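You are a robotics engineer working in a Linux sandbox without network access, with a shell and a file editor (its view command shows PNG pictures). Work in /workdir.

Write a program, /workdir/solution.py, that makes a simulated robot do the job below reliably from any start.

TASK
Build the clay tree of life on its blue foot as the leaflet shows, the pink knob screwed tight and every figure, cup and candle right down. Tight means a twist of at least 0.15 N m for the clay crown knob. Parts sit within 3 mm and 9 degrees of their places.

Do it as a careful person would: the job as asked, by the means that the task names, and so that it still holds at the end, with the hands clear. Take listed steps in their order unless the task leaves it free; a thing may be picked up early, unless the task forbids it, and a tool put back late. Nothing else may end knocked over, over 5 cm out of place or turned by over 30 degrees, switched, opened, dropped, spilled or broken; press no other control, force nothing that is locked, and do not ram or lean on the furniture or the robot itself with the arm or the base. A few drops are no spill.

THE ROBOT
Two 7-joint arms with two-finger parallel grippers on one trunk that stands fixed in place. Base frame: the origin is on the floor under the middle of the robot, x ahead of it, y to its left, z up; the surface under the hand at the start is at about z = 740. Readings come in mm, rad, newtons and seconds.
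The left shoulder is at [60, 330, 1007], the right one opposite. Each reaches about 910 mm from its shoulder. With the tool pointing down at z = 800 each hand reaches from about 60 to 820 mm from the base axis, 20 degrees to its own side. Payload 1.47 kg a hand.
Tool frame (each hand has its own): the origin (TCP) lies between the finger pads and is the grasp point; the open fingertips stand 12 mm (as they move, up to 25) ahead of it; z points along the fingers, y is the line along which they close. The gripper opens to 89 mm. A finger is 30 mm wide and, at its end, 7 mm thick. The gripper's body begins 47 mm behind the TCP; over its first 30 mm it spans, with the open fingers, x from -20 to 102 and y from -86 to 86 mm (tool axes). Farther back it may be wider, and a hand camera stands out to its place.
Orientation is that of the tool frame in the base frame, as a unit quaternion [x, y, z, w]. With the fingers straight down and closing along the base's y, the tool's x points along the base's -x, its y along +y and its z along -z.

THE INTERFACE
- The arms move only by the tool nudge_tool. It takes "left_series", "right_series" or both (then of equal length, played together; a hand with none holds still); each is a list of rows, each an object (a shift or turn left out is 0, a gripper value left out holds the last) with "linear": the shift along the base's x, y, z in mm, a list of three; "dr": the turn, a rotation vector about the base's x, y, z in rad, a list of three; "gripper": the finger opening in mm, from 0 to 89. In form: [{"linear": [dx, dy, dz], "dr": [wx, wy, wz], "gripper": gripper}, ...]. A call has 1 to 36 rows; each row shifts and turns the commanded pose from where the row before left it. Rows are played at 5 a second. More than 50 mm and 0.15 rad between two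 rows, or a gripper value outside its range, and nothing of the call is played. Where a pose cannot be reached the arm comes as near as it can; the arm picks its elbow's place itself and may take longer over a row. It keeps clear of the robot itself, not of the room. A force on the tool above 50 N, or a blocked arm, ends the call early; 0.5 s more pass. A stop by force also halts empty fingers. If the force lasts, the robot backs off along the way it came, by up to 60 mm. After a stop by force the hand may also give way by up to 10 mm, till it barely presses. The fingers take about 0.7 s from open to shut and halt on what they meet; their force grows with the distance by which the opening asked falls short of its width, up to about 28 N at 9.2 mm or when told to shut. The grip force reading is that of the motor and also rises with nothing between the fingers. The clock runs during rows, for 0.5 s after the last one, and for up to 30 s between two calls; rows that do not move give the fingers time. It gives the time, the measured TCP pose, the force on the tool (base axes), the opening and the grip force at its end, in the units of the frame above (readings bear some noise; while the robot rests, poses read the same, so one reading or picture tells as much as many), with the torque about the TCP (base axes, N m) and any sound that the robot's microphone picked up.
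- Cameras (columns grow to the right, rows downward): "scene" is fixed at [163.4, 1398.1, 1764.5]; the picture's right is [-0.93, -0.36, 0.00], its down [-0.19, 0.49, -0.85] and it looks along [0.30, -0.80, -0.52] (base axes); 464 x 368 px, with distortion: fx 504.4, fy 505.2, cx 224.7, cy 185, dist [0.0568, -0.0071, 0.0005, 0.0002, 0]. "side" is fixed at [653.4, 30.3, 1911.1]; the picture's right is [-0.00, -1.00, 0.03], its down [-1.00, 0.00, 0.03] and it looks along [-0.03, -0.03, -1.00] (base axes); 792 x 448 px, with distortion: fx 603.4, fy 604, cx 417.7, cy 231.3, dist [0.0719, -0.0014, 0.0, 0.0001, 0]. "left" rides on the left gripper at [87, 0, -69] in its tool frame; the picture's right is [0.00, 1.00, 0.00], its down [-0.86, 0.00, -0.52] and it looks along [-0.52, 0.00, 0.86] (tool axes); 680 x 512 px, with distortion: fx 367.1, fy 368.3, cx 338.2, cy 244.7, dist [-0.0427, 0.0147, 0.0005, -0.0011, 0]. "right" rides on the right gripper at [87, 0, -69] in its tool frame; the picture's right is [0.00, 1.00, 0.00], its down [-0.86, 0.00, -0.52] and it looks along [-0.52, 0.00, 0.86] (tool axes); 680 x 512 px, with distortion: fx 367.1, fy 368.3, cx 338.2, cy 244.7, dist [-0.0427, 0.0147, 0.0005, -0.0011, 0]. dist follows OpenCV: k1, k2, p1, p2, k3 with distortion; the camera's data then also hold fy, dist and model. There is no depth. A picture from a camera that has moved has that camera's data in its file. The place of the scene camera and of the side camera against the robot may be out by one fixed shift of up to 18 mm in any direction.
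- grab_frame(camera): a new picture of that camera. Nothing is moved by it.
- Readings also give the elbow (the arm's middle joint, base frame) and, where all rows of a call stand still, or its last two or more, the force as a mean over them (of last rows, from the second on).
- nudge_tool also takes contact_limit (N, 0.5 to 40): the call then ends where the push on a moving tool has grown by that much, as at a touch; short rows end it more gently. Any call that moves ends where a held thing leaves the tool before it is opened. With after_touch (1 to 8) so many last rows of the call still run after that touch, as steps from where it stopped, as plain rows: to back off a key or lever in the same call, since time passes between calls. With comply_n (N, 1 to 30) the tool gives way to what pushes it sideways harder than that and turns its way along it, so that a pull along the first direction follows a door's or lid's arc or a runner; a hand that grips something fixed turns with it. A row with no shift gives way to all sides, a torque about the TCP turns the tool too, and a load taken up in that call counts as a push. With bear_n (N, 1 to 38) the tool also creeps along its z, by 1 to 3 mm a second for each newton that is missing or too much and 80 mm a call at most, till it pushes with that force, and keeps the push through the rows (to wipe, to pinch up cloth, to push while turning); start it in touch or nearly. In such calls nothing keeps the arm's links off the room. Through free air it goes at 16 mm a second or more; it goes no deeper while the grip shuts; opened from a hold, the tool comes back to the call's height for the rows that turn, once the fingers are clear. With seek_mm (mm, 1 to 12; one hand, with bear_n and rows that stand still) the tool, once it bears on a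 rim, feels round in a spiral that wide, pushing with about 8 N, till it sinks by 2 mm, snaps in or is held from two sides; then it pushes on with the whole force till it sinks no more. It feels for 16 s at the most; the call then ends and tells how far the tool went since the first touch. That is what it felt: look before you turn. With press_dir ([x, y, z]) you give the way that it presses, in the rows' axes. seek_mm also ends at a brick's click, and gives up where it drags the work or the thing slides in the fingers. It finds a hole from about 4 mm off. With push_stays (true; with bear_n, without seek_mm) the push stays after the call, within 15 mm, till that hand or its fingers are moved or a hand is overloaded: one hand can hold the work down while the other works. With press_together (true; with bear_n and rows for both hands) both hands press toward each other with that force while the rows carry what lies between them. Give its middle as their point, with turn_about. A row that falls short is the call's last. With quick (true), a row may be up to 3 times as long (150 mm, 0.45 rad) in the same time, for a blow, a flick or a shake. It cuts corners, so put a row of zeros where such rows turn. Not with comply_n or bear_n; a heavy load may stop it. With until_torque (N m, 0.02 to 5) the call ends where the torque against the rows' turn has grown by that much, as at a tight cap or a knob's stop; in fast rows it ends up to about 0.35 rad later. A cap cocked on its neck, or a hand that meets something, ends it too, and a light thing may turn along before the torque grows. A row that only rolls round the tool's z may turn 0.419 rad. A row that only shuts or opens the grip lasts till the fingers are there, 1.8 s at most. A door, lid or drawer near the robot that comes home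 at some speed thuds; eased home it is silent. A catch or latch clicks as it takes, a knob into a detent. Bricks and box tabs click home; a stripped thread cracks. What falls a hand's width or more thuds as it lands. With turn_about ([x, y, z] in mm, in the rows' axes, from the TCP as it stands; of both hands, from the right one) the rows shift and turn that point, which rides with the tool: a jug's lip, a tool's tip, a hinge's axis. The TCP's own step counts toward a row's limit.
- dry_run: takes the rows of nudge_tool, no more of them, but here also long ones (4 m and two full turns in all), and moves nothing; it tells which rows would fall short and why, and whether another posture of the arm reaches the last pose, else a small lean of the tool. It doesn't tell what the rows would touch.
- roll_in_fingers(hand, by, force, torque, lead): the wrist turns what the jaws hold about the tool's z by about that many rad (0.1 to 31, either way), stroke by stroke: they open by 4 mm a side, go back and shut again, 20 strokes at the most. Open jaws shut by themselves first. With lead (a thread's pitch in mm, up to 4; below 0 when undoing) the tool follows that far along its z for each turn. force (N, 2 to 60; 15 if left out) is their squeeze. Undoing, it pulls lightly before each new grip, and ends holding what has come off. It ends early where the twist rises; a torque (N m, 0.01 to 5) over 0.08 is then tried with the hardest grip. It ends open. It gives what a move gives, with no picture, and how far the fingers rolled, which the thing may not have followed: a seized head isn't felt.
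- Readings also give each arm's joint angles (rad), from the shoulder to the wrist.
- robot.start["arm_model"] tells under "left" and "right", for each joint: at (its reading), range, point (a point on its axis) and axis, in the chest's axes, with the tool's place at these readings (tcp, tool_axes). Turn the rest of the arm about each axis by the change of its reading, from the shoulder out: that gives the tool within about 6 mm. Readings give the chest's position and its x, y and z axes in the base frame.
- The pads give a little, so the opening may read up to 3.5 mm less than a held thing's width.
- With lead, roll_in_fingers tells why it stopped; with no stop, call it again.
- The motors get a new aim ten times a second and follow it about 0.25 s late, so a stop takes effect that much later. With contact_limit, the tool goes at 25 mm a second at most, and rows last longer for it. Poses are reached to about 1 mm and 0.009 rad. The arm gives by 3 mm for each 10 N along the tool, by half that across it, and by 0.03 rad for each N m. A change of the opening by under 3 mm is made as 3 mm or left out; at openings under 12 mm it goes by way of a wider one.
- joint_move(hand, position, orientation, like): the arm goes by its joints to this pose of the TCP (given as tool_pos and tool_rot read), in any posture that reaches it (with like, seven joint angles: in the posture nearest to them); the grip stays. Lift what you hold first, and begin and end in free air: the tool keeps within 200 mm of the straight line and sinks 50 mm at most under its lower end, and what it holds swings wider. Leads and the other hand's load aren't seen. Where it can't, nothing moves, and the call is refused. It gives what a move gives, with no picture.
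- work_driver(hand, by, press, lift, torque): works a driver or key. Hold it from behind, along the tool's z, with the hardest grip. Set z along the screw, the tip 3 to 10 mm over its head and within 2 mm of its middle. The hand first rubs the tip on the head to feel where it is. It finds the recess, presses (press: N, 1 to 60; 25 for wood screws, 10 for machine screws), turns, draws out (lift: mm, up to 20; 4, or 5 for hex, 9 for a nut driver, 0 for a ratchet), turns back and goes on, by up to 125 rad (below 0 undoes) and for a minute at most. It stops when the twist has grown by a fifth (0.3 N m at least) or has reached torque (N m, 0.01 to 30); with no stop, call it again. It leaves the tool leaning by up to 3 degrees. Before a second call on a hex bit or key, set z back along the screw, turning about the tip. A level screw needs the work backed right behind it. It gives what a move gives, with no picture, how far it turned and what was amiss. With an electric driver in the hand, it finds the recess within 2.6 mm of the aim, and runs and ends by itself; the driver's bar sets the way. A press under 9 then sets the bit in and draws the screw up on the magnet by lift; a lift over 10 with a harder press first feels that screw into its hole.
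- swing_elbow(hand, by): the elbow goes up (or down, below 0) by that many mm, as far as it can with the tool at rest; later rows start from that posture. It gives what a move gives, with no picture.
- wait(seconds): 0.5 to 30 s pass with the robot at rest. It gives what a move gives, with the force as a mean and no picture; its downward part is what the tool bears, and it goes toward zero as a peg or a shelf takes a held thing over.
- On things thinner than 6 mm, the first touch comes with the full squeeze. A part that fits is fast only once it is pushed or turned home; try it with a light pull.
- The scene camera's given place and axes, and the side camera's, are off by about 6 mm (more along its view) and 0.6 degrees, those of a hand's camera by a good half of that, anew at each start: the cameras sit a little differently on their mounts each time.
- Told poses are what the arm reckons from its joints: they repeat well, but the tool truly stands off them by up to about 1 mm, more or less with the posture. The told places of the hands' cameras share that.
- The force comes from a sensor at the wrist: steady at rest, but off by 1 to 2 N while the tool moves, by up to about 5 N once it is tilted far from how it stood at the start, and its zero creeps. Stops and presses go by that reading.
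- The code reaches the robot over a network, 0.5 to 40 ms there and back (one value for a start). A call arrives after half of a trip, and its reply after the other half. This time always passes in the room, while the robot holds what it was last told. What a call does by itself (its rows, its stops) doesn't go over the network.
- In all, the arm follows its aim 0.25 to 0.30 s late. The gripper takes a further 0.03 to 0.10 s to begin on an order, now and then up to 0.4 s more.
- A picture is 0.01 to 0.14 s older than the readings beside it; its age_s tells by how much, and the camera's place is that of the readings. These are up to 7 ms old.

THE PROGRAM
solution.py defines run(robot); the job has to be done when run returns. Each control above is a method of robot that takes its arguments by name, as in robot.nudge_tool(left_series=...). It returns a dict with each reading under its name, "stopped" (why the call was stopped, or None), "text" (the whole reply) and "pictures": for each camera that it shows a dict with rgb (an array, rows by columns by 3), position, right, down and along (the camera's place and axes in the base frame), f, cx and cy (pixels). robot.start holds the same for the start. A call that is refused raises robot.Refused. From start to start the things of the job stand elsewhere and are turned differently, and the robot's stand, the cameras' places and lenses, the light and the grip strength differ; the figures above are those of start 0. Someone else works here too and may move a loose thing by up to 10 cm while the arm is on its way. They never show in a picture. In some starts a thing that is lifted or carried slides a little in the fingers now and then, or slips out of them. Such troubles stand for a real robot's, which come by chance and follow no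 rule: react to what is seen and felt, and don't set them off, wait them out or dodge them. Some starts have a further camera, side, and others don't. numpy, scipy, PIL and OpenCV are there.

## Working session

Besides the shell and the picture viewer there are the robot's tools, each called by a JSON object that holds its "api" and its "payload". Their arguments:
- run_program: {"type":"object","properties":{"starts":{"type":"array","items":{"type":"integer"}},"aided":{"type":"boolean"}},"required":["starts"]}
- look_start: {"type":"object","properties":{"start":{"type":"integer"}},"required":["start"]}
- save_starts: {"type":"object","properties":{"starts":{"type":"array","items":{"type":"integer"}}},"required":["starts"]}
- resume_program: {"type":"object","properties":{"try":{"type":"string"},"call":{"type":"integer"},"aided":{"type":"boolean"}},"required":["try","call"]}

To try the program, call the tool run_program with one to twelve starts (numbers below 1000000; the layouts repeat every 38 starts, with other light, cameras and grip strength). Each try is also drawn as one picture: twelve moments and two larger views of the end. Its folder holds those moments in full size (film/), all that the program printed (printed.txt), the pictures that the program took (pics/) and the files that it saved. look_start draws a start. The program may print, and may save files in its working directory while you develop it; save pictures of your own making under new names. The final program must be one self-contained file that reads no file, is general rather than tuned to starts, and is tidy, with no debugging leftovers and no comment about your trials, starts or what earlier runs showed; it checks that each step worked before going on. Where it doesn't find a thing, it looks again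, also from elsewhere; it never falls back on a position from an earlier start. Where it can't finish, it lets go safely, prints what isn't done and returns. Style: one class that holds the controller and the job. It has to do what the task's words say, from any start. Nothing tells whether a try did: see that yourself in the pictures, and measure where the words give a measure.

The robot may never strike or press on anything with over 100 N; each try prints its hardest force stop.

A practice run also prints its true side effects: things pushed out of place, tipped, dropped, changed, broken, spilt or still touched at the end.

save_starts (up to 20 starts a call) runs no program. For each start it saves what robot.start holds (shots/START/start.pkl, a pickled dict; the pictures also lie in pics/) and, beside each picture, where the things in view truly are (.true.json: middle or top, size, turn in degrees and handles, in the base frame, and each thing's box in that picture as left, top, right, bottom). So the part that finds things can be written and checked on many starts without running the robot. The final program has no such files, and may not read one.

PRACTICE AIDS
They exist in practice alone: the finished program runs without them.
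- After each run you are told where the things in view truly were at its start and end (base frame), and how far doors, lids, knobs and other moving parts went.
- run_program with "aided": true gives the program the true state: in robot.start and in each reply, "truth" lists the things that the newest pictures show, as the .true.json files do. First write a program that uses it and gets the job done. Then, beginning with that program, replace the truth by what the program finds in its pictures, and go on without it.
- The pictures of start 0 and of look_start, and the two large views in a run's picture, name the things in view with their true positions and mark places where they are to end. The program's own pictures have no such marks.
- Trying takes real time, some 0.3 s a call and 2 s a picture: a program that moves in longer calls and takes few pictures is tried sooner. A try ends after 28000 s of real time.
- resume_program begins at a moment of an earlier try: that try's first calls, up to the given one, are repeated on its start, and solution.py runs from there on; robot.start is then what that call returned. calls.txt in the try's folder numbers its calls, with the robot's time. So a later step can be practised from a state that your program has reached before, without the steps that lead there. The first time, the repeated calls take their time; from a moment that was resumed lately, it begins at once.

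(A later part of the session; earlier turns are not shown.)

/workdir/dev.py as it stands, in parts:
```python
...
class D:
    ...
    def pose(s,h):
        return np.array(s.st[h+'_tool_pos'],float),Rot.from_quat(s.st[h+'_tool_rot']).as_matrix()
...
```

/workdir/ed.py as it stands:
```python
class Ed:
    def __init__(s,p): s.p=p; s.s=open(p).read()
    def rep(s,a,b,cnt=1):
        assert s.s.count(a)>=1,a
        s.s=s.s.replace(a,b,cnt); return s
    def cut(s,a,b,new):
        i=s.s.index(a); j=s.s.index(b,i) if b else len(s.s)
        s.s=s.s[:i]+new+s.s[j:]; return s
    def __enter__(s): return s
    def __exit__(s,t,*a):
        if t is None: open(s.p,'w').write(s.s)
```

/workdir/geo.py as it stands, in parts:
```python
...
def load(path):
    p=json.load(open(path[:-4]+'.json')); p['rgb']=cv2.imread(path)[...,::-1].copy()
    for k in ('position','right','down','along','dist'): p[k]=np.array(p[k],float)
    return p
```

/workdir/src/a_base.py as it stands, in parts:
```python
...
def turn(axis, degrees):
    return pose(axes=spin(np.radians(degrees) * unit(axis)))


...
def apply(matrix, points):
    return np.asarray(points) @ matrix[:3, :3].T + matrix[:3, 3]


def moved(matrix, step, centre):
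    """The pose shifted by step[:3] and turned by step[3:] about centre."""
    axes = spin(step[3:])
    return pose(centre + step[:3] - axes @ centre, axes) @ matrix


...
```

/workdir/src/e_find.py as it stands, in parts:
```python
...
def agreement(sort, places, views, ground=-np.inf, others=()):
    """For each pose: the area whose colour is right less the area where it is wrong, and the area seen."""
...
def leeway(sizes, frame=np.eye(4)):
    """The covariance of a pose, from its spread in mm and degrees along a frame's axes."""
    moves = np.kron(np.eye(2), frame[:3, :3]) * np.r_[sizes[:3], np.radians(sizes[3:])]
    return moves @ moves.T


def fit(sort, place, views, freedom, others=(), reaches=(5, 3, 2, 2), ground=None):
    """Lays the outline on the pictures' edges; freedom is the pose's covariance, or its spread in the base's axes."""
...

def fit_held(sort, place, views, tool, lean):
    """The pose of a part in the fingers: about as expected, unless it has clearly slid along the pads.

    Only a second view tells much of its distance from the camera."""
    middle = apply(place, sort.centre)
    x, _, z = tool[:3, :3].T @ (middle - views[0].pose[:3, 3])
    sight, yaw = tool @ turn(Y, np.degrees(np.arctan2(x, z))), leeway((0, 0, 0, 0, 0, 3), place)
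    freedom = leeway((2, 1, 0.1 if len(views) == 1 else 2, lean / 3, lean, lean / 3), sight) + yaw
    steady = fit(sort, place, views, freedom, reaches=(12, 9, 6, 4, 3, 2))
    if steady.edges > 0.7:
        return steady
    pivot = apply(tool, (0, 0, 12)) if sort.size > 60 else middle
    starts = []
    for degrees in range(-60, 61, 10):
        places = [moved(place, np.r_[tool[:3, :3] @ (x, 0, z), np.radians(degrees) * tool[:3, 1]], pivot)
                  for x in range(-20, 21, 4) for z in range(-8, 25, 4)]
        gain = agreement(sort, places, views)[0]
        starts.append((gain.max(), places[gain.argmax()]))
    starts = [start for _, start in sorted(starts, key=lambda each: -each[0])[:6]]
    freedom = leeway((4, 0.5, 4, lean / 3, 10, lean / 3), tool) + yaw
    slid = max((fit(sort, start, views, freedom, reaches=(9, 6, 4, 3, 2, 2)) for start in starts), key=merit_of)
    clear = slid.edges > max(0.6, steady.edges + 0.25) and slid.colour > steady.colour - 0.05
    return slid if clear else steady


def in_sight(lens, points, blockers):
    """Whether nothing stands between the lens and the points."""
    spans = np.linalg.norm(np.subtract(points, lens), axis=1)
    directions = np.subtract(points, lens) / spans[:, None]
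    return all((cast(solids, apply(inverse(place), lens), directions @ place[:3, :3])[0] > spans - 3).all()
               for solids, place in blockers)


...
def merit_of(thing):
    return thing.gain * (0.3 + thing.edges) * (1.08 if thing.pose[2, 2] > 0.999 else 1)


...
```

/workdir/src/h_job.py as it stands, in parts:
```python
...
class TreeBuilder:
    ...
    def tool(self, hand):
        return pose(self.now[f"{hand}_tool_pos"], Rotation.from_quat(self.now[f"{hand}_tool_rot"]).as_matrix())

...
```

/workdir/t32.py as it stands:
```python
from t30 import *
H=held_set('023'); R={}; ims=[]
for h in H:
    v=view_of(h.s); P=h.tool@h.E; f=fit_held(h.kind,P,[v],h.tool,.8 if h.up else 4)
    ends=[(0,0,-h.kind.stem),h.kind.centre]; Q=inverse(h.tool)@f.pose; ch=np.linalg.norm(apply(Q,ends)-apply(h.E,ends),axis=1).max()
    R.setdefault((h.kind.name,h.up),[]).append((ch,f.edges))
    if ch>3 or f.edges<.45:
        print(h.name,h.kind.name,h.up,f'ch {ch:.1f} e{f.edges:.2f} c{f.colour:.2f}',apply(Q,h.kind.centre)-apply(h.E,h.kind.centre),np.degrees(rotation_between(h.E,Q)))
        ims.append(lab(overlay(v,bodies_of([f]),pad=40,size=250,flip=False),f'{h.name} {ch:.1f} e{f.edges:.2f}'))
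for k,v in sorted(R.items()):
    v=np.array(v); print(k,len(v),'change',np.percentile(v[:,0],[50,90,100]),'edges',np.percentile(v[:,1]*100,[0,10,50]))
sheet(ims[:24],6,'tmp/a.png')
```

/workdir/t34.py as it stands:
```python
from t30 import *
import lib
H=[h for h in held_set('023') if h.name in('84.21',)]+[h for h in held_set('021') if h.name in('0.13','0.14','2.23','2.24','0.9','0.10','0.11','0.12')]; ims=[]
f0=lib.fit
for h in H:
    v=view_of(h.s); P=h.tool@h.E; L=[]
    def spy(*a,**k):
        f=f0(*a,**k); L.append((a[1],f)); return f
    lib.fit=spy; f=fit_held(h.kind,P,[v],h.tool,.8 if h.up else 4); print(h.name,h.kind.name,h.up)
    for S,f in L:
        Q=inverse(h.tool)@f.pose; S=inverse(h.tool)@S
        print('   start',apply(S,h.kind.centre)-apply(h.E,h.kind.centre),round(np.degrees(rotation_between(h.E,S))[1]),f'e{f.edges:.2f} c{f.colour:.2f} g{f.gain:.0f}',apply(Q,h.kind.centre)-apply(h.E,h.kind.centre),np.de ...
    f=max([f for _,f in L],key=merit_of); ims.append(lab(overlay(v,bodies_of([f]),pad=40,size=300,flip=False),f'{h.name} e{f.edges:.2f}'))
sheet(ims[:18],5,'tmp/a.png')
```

View /workdir/tmp/a.png

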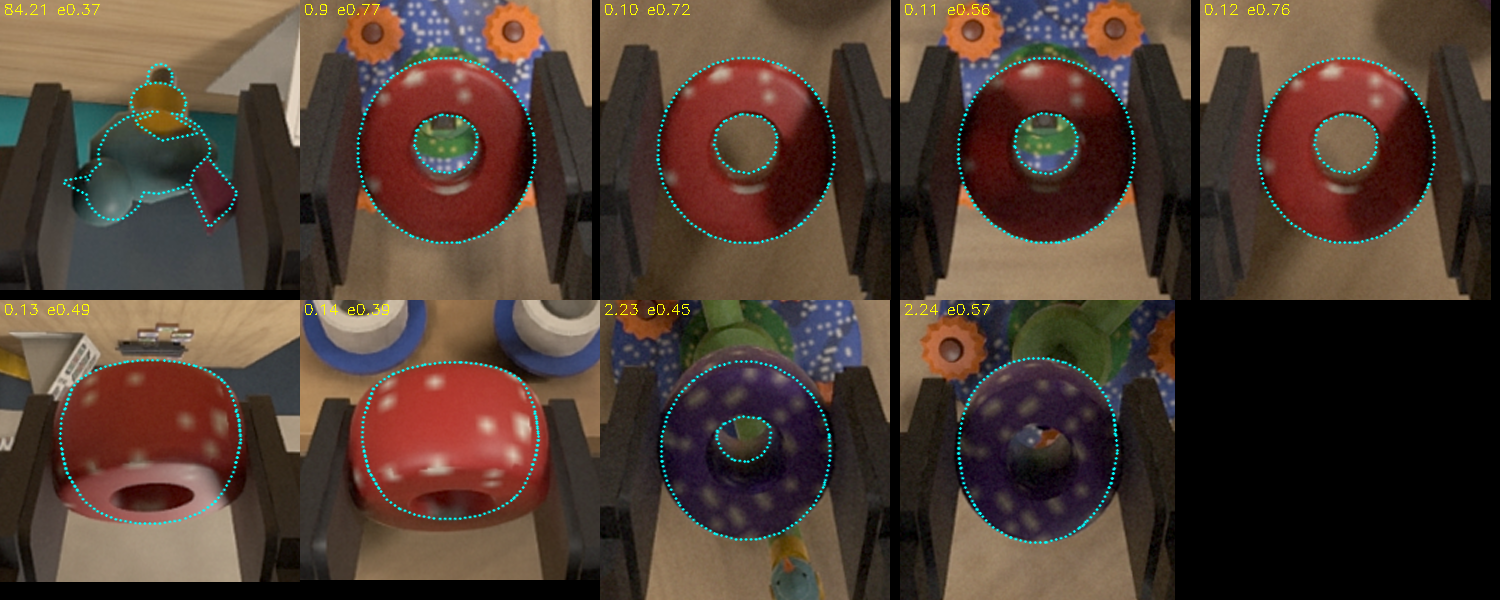

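```bash
cd /workdir; python3 - <<'E'
from ed import Ed
with Ed('src/e_find.py') as e:
    e.cut('def fit_held','def in_sight','''def fit_held(sort, place, views, tool, lean):
    """The pose of a part in the fingers: about as expected, unless it has clearly slid along the pads.

    Only a second view tells much of its distance from the camera."""
    lens, middle = views[0].pose[:3, 3], apply(place, sort.centre)
    x, _, z = tool[:3, :3].T @ (middle - lens)
    sight, yaw = tool @ turn(Y, np.degrees(np.arctan2(x, z))), leeway((0, 0, 0, 0, 0, 3), place)
    freedom = leeway((2, 1, 0.1 if len(views) == 1 else 2, lean / 3, lean, lean / 3), sight) + yaw
    steady = fit(sort, place, views, freedom, reaches=(12, 9, 6, 4, 3, 2))
    if steady.edges > 0.7:
        return steady

    def nearness(candidate):
        return 1 / np.sum((apply(candidate, sort.centre) - lens) ** 2)

    pivot, starts = apply(tool, (0, 0, 12)) if sort.size > 60 else middle, []
    for degrees in range(-60, 61, 10):
        places = [moved(place, np.r_[tool[:3, :3] @ (x, 0, z), np.radians(degrees) * tool[:3, 1]], pivot)
                  for x in range(-15, 16, 3) for z in range(-9, 19, 3)]
        gains = agreement(sort, places, views)[0] * list(map(nearness, places))
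        starts.append((gains.max(), places[gains.argmax()]))
    freedom = leeway((4, 0.5, 4, 2, 10, 2), tool) + yaw
    slid = max((fit(sort, start, views, freedom, reaches=(12, 9, 6, 4, 3, 2, 2))
                for _, start in sorted(starts, key=lambda each: -each[0])[:7]),
               key=lambda found: merit_of(found) * nearness(found.pose))
    clear = slid.edges > max(0.55, steady.edges + 0.25) and slid.colour > steady.colour - 0.05
    return slid if clear else steady


''')
E
sed -i 's/key=merit_of)/key=lambda f:merit_of(f)\/np.sum((centre_of(f)-v.pose[:3,3])**2))/; s/,.0.9.,.0.10.,.0.11.,.0.12.//' t34.py; python3 t34.py
```

```text
84.21 bird False
   start [0. 0. 0.] 0 e0.18 c0.06 g44 [-0.3 -1.7 -0.3] [ 0.1 -6.2  2.5]
   start [ 6. -0. -9.] -40 e0.38 c0.41 g268 [-1.9 -1.  -1.9] [ -4.4 -33.   -1.4]
   start [ 3.  0. -9.] -50 e0.21 c0.35 g194 [ 2.2 -0.3 -8.7] [ -1.  -53.8  -0.5]
   start [-6.  0. -0.] -30 e0.45 c0.45 g296 [-5.6 -1.3  1.9] [ -6.1 -31.3  -4.6]
   start [-3. -0. -3.] -60 e0.20 c0.35 g198 [-2.4 -0.8 -3.8] [ -5.5 -51.4  -3.3]
   start [-15.  -0.  12.] -20 e0.42 c0.45 g338 [-14.7  -0.7  11.6] [ -4.1 -26.2  -2.7]
   start [-15.  -0.  12.] -10 e0.36 c0.43 g317 [-15.2  -0.6  12. ] [ -3.8 -25.5  -2.9]
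   start [-15.  -0.   6.] 40 e0.16 c0.10 g81 [-15.9  -0.3   7.6] [-0.2 33.7  4.4]
0.13 short bead False
   start [0. 0. 0.] 0 e0.43 c0.57 g525 [-1.4  0.2 -1.2] [  1.3 -18.6   0.3]
   start [-6.  0.  6.] 30 e0.54 c0.66 g792 [-5.  -0.   5.6] [ 0.3 27.3 -1.3]
   start [-15.   0.  15.] 40 e0.50 c0.67 g817 [-6.4  0.1  7.2] [ 0.4 29.  -1.1]
   start [-12.   0.   9.] -40 e0.82 c0.61 g634 [-1.8  0.2 -2.7] [  3.8 -25.7   0. ]
   start [-6.  0.  3.] -30 e0.85 c0.62 g631 [-1.5  0.2 -3. ] [  3.5 -25.4  -0.2]
   start [-3. -0.  3.] 20 e0.56 c0.65 g783 [-4.4  0.   5. ] [ 0.3 26.5 -0.9]
   start [-3. -0. -3.] -20 e0.84 c0.63 g647 [-1.3  0.2 -3.2] [  3.3 -25.2  -0.3]
   start [-15.   0.  15.] 50 e0.19 c0.62 g701 [-9.5  0.4 13.2] [ 0.4 20.5  0.4]
0.14 short bead False
   start [0. 0. 0.] 0 e0.51 c0.80 g734 [-1.3 -0.  -1.1] [  2.  -19.1  -0. ]
   start [-12.   0.  15.] 30 e0.43 c0.82 g956 [-8.2  0.5 11.4] [ 0.7 25.8 -2. ]
   start [-6.  0.  6.] -20 e0.56 c0.81 g858 [-2.2  0.  -0.1] [  0.6 -20.4  -3.3]
   start [-12.   0.  15.] 40 e0.43 c0.83 g966 [-8.5  0.5 11.6] [ 0.6 26.1 -1.9]
   start [-6.  0.  9.] 20 e0.44 c0.83 g956 [-6.7  0.2  9.7] [ 0.9 24.  -2.6]
   start [-12.   0.  12.] -30 e0.53 c0.81 g863 [-3.3  0.2  1.1] [  1.6 -21.4  -2.6]
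   start [-15.   0.  15.] -40 e0.53 c0.81 g867 [-3.9  0.4  1.9] [  1.8 -22.1  -1.9]
   start [-15.   0.  18.] 50 e0.15 c0.82 g946 [-10.9   0.8  15.6] [ 1.3 17.7  0.4]
2.23 tall bead True
   start [-0. -0.  0.] 0 e0.21 c0.08 g103 [ 0.3 -0.3  0.3] [ 0.2 -0.  -0.3]
   start [-15.  -0.  15.] -20 e0.48 c0.31 g329 [-7.6 -0.1  9.9] [ -0.1 -16.2  -0.7]
   start [-15.  -0.  18.] -10 e0.56 c0.52 g587 [-10.5  -0.1  16.4] [-1.  -1.6 -0.7]
   start [-15.  -0.  18.] 0 e0.56 c0.52 g583 [-10.4  -0.1  16.3] [-0.8 -1.3 -0.6]
   start [-15.  -0.  18.] -40 e0.44 c0.40 g542 [-14.3  -0.5  14.1] [ -0.3 -29.3  -1.4]
   start [-12.   0.  12.] 10 e0.56 c0.50 g562 [-10.2  -0.1  16.2] [-0.9 -1.4 -0.8]
   start [-15.  -0.  15.] -30 e0.49 c0.34 g460 [-12.9  -0.3  12.9] [ -0.2 -27.   -0.9]
   start [-12.  -0.  18.] -50 e0.46 c0.40 g552 [-14.8  -0.7  14.7] [ -0.8 -30.2  -1.5]
2.24 tall bead False
   start [-0. -0.  0.] 0 e0.21 c0.11 g110 [ 0.5 -1.   0.5] [ 0.  -6.5  0.9]
   start [-9.  0. 12.] -20 e0.46 c0.33 g351 [-8.   0.1  9.7] [ -0.5 -17.2  -3.6]
   start [-15.  -0.  15.] -30 e0.49 c0.29 g390 [-12.2  -0.1  12.2] [ -0.6 -26.9  -1.9]
   start [-15.   0.  18.] -40 e0.46 c0.33 g438 [-13.9  -0.2  13.6] [  0.1 -29.6  -1.7]
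   start [-15.  -0.  18.] -10 e0.57 c0.26 g383 [-9.7 -0.2 16. ] [-0.3  0.3  0.7]
   start [-12.  -0.  18.] 0 e0.60 c0.24 g358 [-9.6 -0.2 16. ] [-0.3  0.4  0.7]
   start [-15.  -0.  18.] 10 e0.61 c0.24 g351 [-9.8 -0.2 16.2] [-0.9  0.7  1.3]
   start [-12.  -0.  18.] -50 e0.34 c0.26 g427 [-12.   -0.7  14.7] [ -1.  -39.2  -2.5]
```

View /workdir/tmp/a.png

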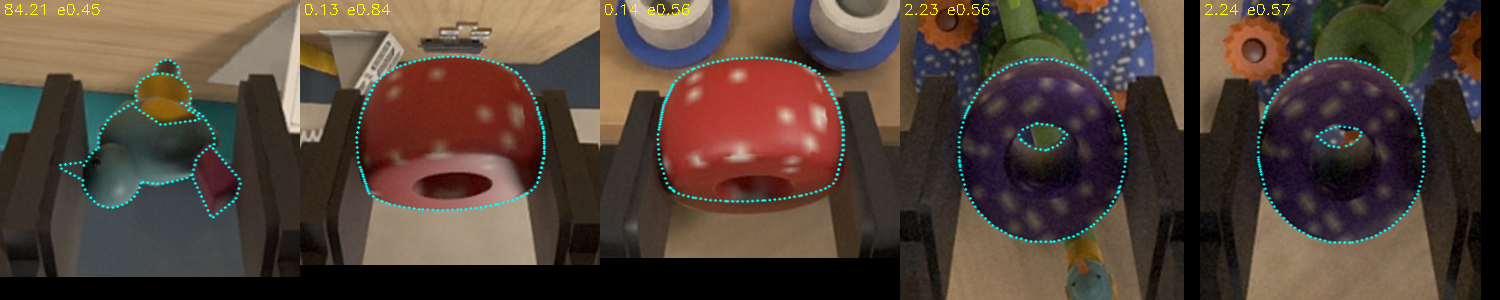

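```bash
cd /workdir; sed -i 's/max(0.55, steady.edges + 0.25)/max(0.42, steady.edges + 0.25)/' src/e_find.py; python3 t32.py | awk '/ch [0-9.]* / {if ($0 ~ /ch ([4-9]|[1-9][0-9])\./) print}'; cat t28.py; grep -n -B6 "joint_move was refused\|no free way" runs/023_start{84,52,50}/log.txt | cut -c1-230 | grep -v "examine\|track\|SOUND" | head -70
```

```text
84.21 bird False ch 22.9 e0.45 c0.45 [-5.6 -1.3  1.9] [ -6.1 -31.3  -4.6]
84.22 bird False ch 23.9 e0.69 c0.64 [-6.7 -1.1  2.9] [ -7.1 -31.   -5.1]
from devjob import *
import devjob
def put(b,hand,tool,width=89,angles=None):
    q=posture(b.arms[hand],tool) if angles is None else angles
    b.now={**b.now,f'{hand}_tool_pos':tool[:3,3],f'{hand}_tool_rot':Rotation.from_matrix(tool[:3,:3]).as_quat(),f'{hand}_joint angles':q,f'{hand}_width':width}; b.reset_aim(hand); return q
def lifted(b,t,p):
    for h in HANDS: put(b,h,b.parking(h))
    q=put(b,p.hand,shift(z=b.lift_of(t))@p.pick.tool,p.pick.grip.width)
    b.held[p.hand]=Record(thing=t,part=inverse(p.pick.grip.tool)); return q
if __name__=='__main__':
  for run,n,key,hand in (('023_start84',306,'left bird','left'),('023_start84',609,'knob','right'),('023_start52',840,'sun','left')):
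    b=offline(f'runs/{run}/state{n}.pkl')
    for h in HANDS: put(b,h,b.parking(h))
    t,_,h=b.choose(key); p=b.plan(t,key); q=lifted(b,t,p); goal=shift(z=SEATS[key].entry+45)@p.place.tool; arm=b.arms[p.hand]
    q2=posture(arm,goal); print(run,key,p.hand,lean(p.pick.tool),lean(p.place.tool),q.round(2).tolist(),q2.round(2).tolist(),'routes',len(list(itertools.islice(b.routes(p.hand,goal),4))))
    print('  limits',arm.low.round(2).tolist(),arm.high.round(2).tolist(), 'goal',goal[:3,3])
    ob=b.obstacles(p.hand); start=b.aims[p.hand].pose
    for rise in (0,70,160):
        top=max(start[2,3],goal[2,3])+rise; ab=[shift(z=top-e[2,3])@e for e in (start,goal)]
        path=between(start,ab[0])+swung(arm,q,q2,*ab)+between(ab[1],goal); a=q; msg='ok'
        for i,T in enumerate(path):
            a2=solve(arm,T,a)
            if a2 is None: msg=f'IK fails at {i}/{len(path)} q={a.round(2).tolist()}'; break
            a=a2
            if limb_clearance(arm,a,ob)<10: msg=f'limb at {i}/{len(path)}'; break
        print('  rise',rise,msg,'room',round(min(b.room(p.hand,T,ob,22) for T in path[3:]),1))
runs/023_start84/log.txt-67-  lower left -2.8 off [0.1 0.3] -0:[ 0.6 -0.1  0.4]
runs/023_start84/log.txt-68-== m237 call 306 t416 cpu59 wall374 left bird
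runs/023_start84/log.txt-69- choose left [464.9  43.1 747.6] tilt 80
runs/023_start84/log.txt-71- plan left w40 pick 62/7 o52 place -20/10 c5.7 
runs/023_start84/log.txt-72-  shut to 35.5 F [ 1.2 -0.3  2.3]
runs/023_start84/log.txt:73:PRINT left bird: joint_move was refused: it found no way there; nothing moved
--
runs/023_start84/log.txt-146- choose right [ 551.5 -337.2  739.5] tilt 0
runs/023_start84/log.txt-147-   [612] joint_move 
runs/023_start84/log.txt-149- plan right w35 pick -0/4 o42 place -0/2 c5.6 
runs/023_start84/log.txt-150-  shut to 34.0 F [ 0.4  0.1 -0.2]
runs/023_start84/log.txt-151-   [630] joint_move 
runs/023_start84/log.txt:152:PRINT knob: no free way for the right hand
--
runs/023_start84/log.txt-155-== m238 call 642 t902 cpu120 wall969 knob
runs/023_start84/log.txt-156- choose right [ 551.1 -337.1  739.6] tilt 0
runs/023_start84/log.txt-158- plan right w35 pick -0/9 o47 place -0/5 c5.7 
runs/023_start84/log.txt-159-  shut to 34.8 F [0.5 0.1 0. ]
runs/023_start84/log.txt-160-   [662] joint_move 
runs/023_start84/log.txt:161:PRINT knob: no free way for the right hand
--
runs/023_start84/log.txt-164-== m238 call 674 t948 cpu121 wall1027 knob
runs/023_start84/log.txt-165- choose right [ 551.2 -336.8  739.2] tilt 0
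runs/023_start84/log.txt-167- plan right w35 pick 0/9 o47 place -0/5 c5.7 
runs/023_start84/log.txt-168-  shut to 34.0 F [0.5 0.1 0.2]
runs/023_start84/log.txt-169-   [693] joint_move 
runs/023_start84/log.txt:170:PRINT knob: no free way for the right hand
--
runs/023_start84/log.txt-173-== m238 call 705 t994 cpu123 wall1087 knob
runs/023_start84/log.txt-174- choose right [ 551.6 -336.3  739.5] tilt 0
runs/023_start84/log.txt-176- plan right w35 pick 0/9 o47 place -0/4 c5.7 
runs/023_start84/log.txt-177-  shut to 33.6 F [0.6 0.2 0. ]
runs/023_start84/log.txt-178-   [724] joint_move 
runs/023_start84/log.txt:179:PRINT knob: no free way for the right hand
--
runs/023_start84/log.txt-182-== m238 call 736 t1032 cpu124 wall1141 knob
runs/023_start84/log.txt-183- choose right [ 552.3 -336.8  738.7] tilt 0
runs/023_start84/log.txt-185- plan right w35 pick -0/9 o47 place -0/4 c5.7 
runs/023_start84/log.txt-186-  shut to 34.8 F [ 0.5 -0.2 -0.1]
runs/023_start84/log.txt-187-   [755] joint_move 
runs/023_start84/log.txt:188:PRINT knob: no free way for the right hand
--
runs/023_start84/log.txt-191-== m238 call 766 t1072 cpu125 wall1194 knob
runs/023_start84/log.txt-192- choose right [ 553.2 -337.4  739.1] tilt 0
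runs/023_start84/log.txt-194- plan right w35 pick 0/10 o47 place -0/4 c5.7 
runs/023_start84/log.txt-195-  shut to 34.8 F [ 0.8 -0.2 -0.3]
runs/023_start84/log.txt-196-   [785] joint_move 
runs/023_start84/log.txt:197:PRINT knob: no free way for the right hand
--
runs/023_start84/log.txt-201- choose right [ 553.4 -339.   739.1] tilt 0
runs/023_start84/log.txt-202-   [800] joint_move 
runs/023_start84/log.txt-204- plan right w35 pick -0/10 o47 place -0/4 c5.7 
runs/023_start84/log.txt-205-  shut to 34.8 F [ 1.   0.  -0.1]
runs/023_start84/log.txt-206-   [819] joint_move 
runs/023_start84/log.txt:207:PRINT knob: no free way for the right hand
--
runs/023_start52/log.txt-226- seated lower right cup d [-0.4  0.1  0.7] rot1.6 e0.72 c0.34 a727 
runs/023_start52/log.txt-227-== m236 call 840 t1384 cpu150 wall1849 sun
runs/023_start52/log.txt-228- choose left [558.1  -7.4 749.7] tilt 94
runs/023_start52/log.txt-230- plan left w57 pick -43/5 o64 place 50/7 c3.9 
runs/023_start52/log.txt-231-  shut to 58.0 F [0.3 2.  0.1]
runs/023_start52/log.txt:232:PRINT sun: joint_move was refused: it found no way there; nothing moved
--
runs/023_start50/log.txt-283-== m249 call 1019 t1575 cpu179 wall2091 lower right candle
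runs/023_start50/log.txt-284- choose None [620.8  94.7 746.5] tilt 89
runs/023_start50/log.txt-286- plan left w13 pick 0/6 o25 place 85/10 c10.3 REST [450.  -30.  739.4] t0
runs/023_start50/log.txt-287-  shut to 14.0 F [ 0.  -0.8  0.2]
runs/023_start50/log.txt-288-   [1040] joint_move 
runs/023_start50/log.txt:289:PRINT lower right candle: no free way for the left hand
--
```

```bash
cd /workdir; python3 t28.py; python3 -c "
import pickle;d=pickle.load(open('runs/023_start84/state306.pkl','rb'))['start']['arm_model']['left']
for k,v in d.items(): print(k,v)"
```

```text
 choose left [464.9  43.1 747.6] tilt 80
 plan left w40 pick 60/7 o52 place -20/10 c5.6 
023_start84 left bird left 60 -20 [0.91, 0.73, -0.45, 2.71, -0.3, -1.36, 0.21] [0.25, 0.72, -0.0, 1.08, -0.0, 1.69, -0.01] routes 4
  limits [-2.97, -1.94, -2.97, 0.03, -2.97, -1.58, -2.97] [2.97, 1.98, 2.97, 3.08, 2.97, 3.03, 2.97] goal [612.9 191.2 933.3]
  rise 0 IK fails at 33/43 q=[0.28, 0.89, -0.08, 0.84, -2.93, -1.43, 2.95] room 22
  rise 70 IK fails at 35/51 q=[0.28, 0.75, -0.05, 0.86, -2.92, -1.47, 2.94] room 22
  rise 160 IK fails at 47/59 q=[0.27, 0.66, -0.05, 0.71, 0.08, 2.01, -0.05] room 22
 choose right [ 551.5 -337.2  739.5] tilt 0
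 plan right w35 pick 0/10 o47 place -0/5 c5.7 
at [0.92206, -0.44035, -0.47421, 2.04762, -0.19652, 1.49278, -2.63911]
range [[-3.05433, 3.05433], [-2.02458, 2.05949], [-3.05433, 3.05433], [-0.05236, 3.15905], [-3.05433, 3.05433], [-1.65806, 3.10669], [-3.05433, 3.05433]]
point [[60.0, 330.0, 0.0], [60.0, 330.0, 0.0], [-15.5, 429.5, 265.0], [29.2, 410.3, 285.0], [340.9, 256.2, 333.9], [340.9, 256.2, 333.9], [407.4, 219.6, 236.9]]
axis [[0.0, 0.0, -1.0], [0.7968, 0.6042, 0.0], [0.2576, -0.3396, -0.9046], [0.4593, 0.8667, -0.1947], [-0.8735, 0.4805, 0.0783], [0.482, 0.8762, 0.0], [0.0004, -0.0002, 1.0]]
slides [False, False, False, False, False, False, False]
tcp [407.4, 219.6, 87.1]
tool_axes [[-1.0, 0.0003, 0.0004], [0.0003, 1.0, 0.0002], [-0.0004, 0.0002, -1.0]]
  File "/workdir/t28.py", line 15, in <module>
    q2=posture(arm,goal); print(run,key,p.hand,lean(p.pick.tool),lean(p.place.tool),q.round(2).tolist(),q2.round(2).tolist(),'routes',len(list(itertools.islice(b.routes(p.hand,goal),4))))
                                                                                                        ^^^^^^^^
AttributeError: 'NoneType' object has no attribute 'round'
```

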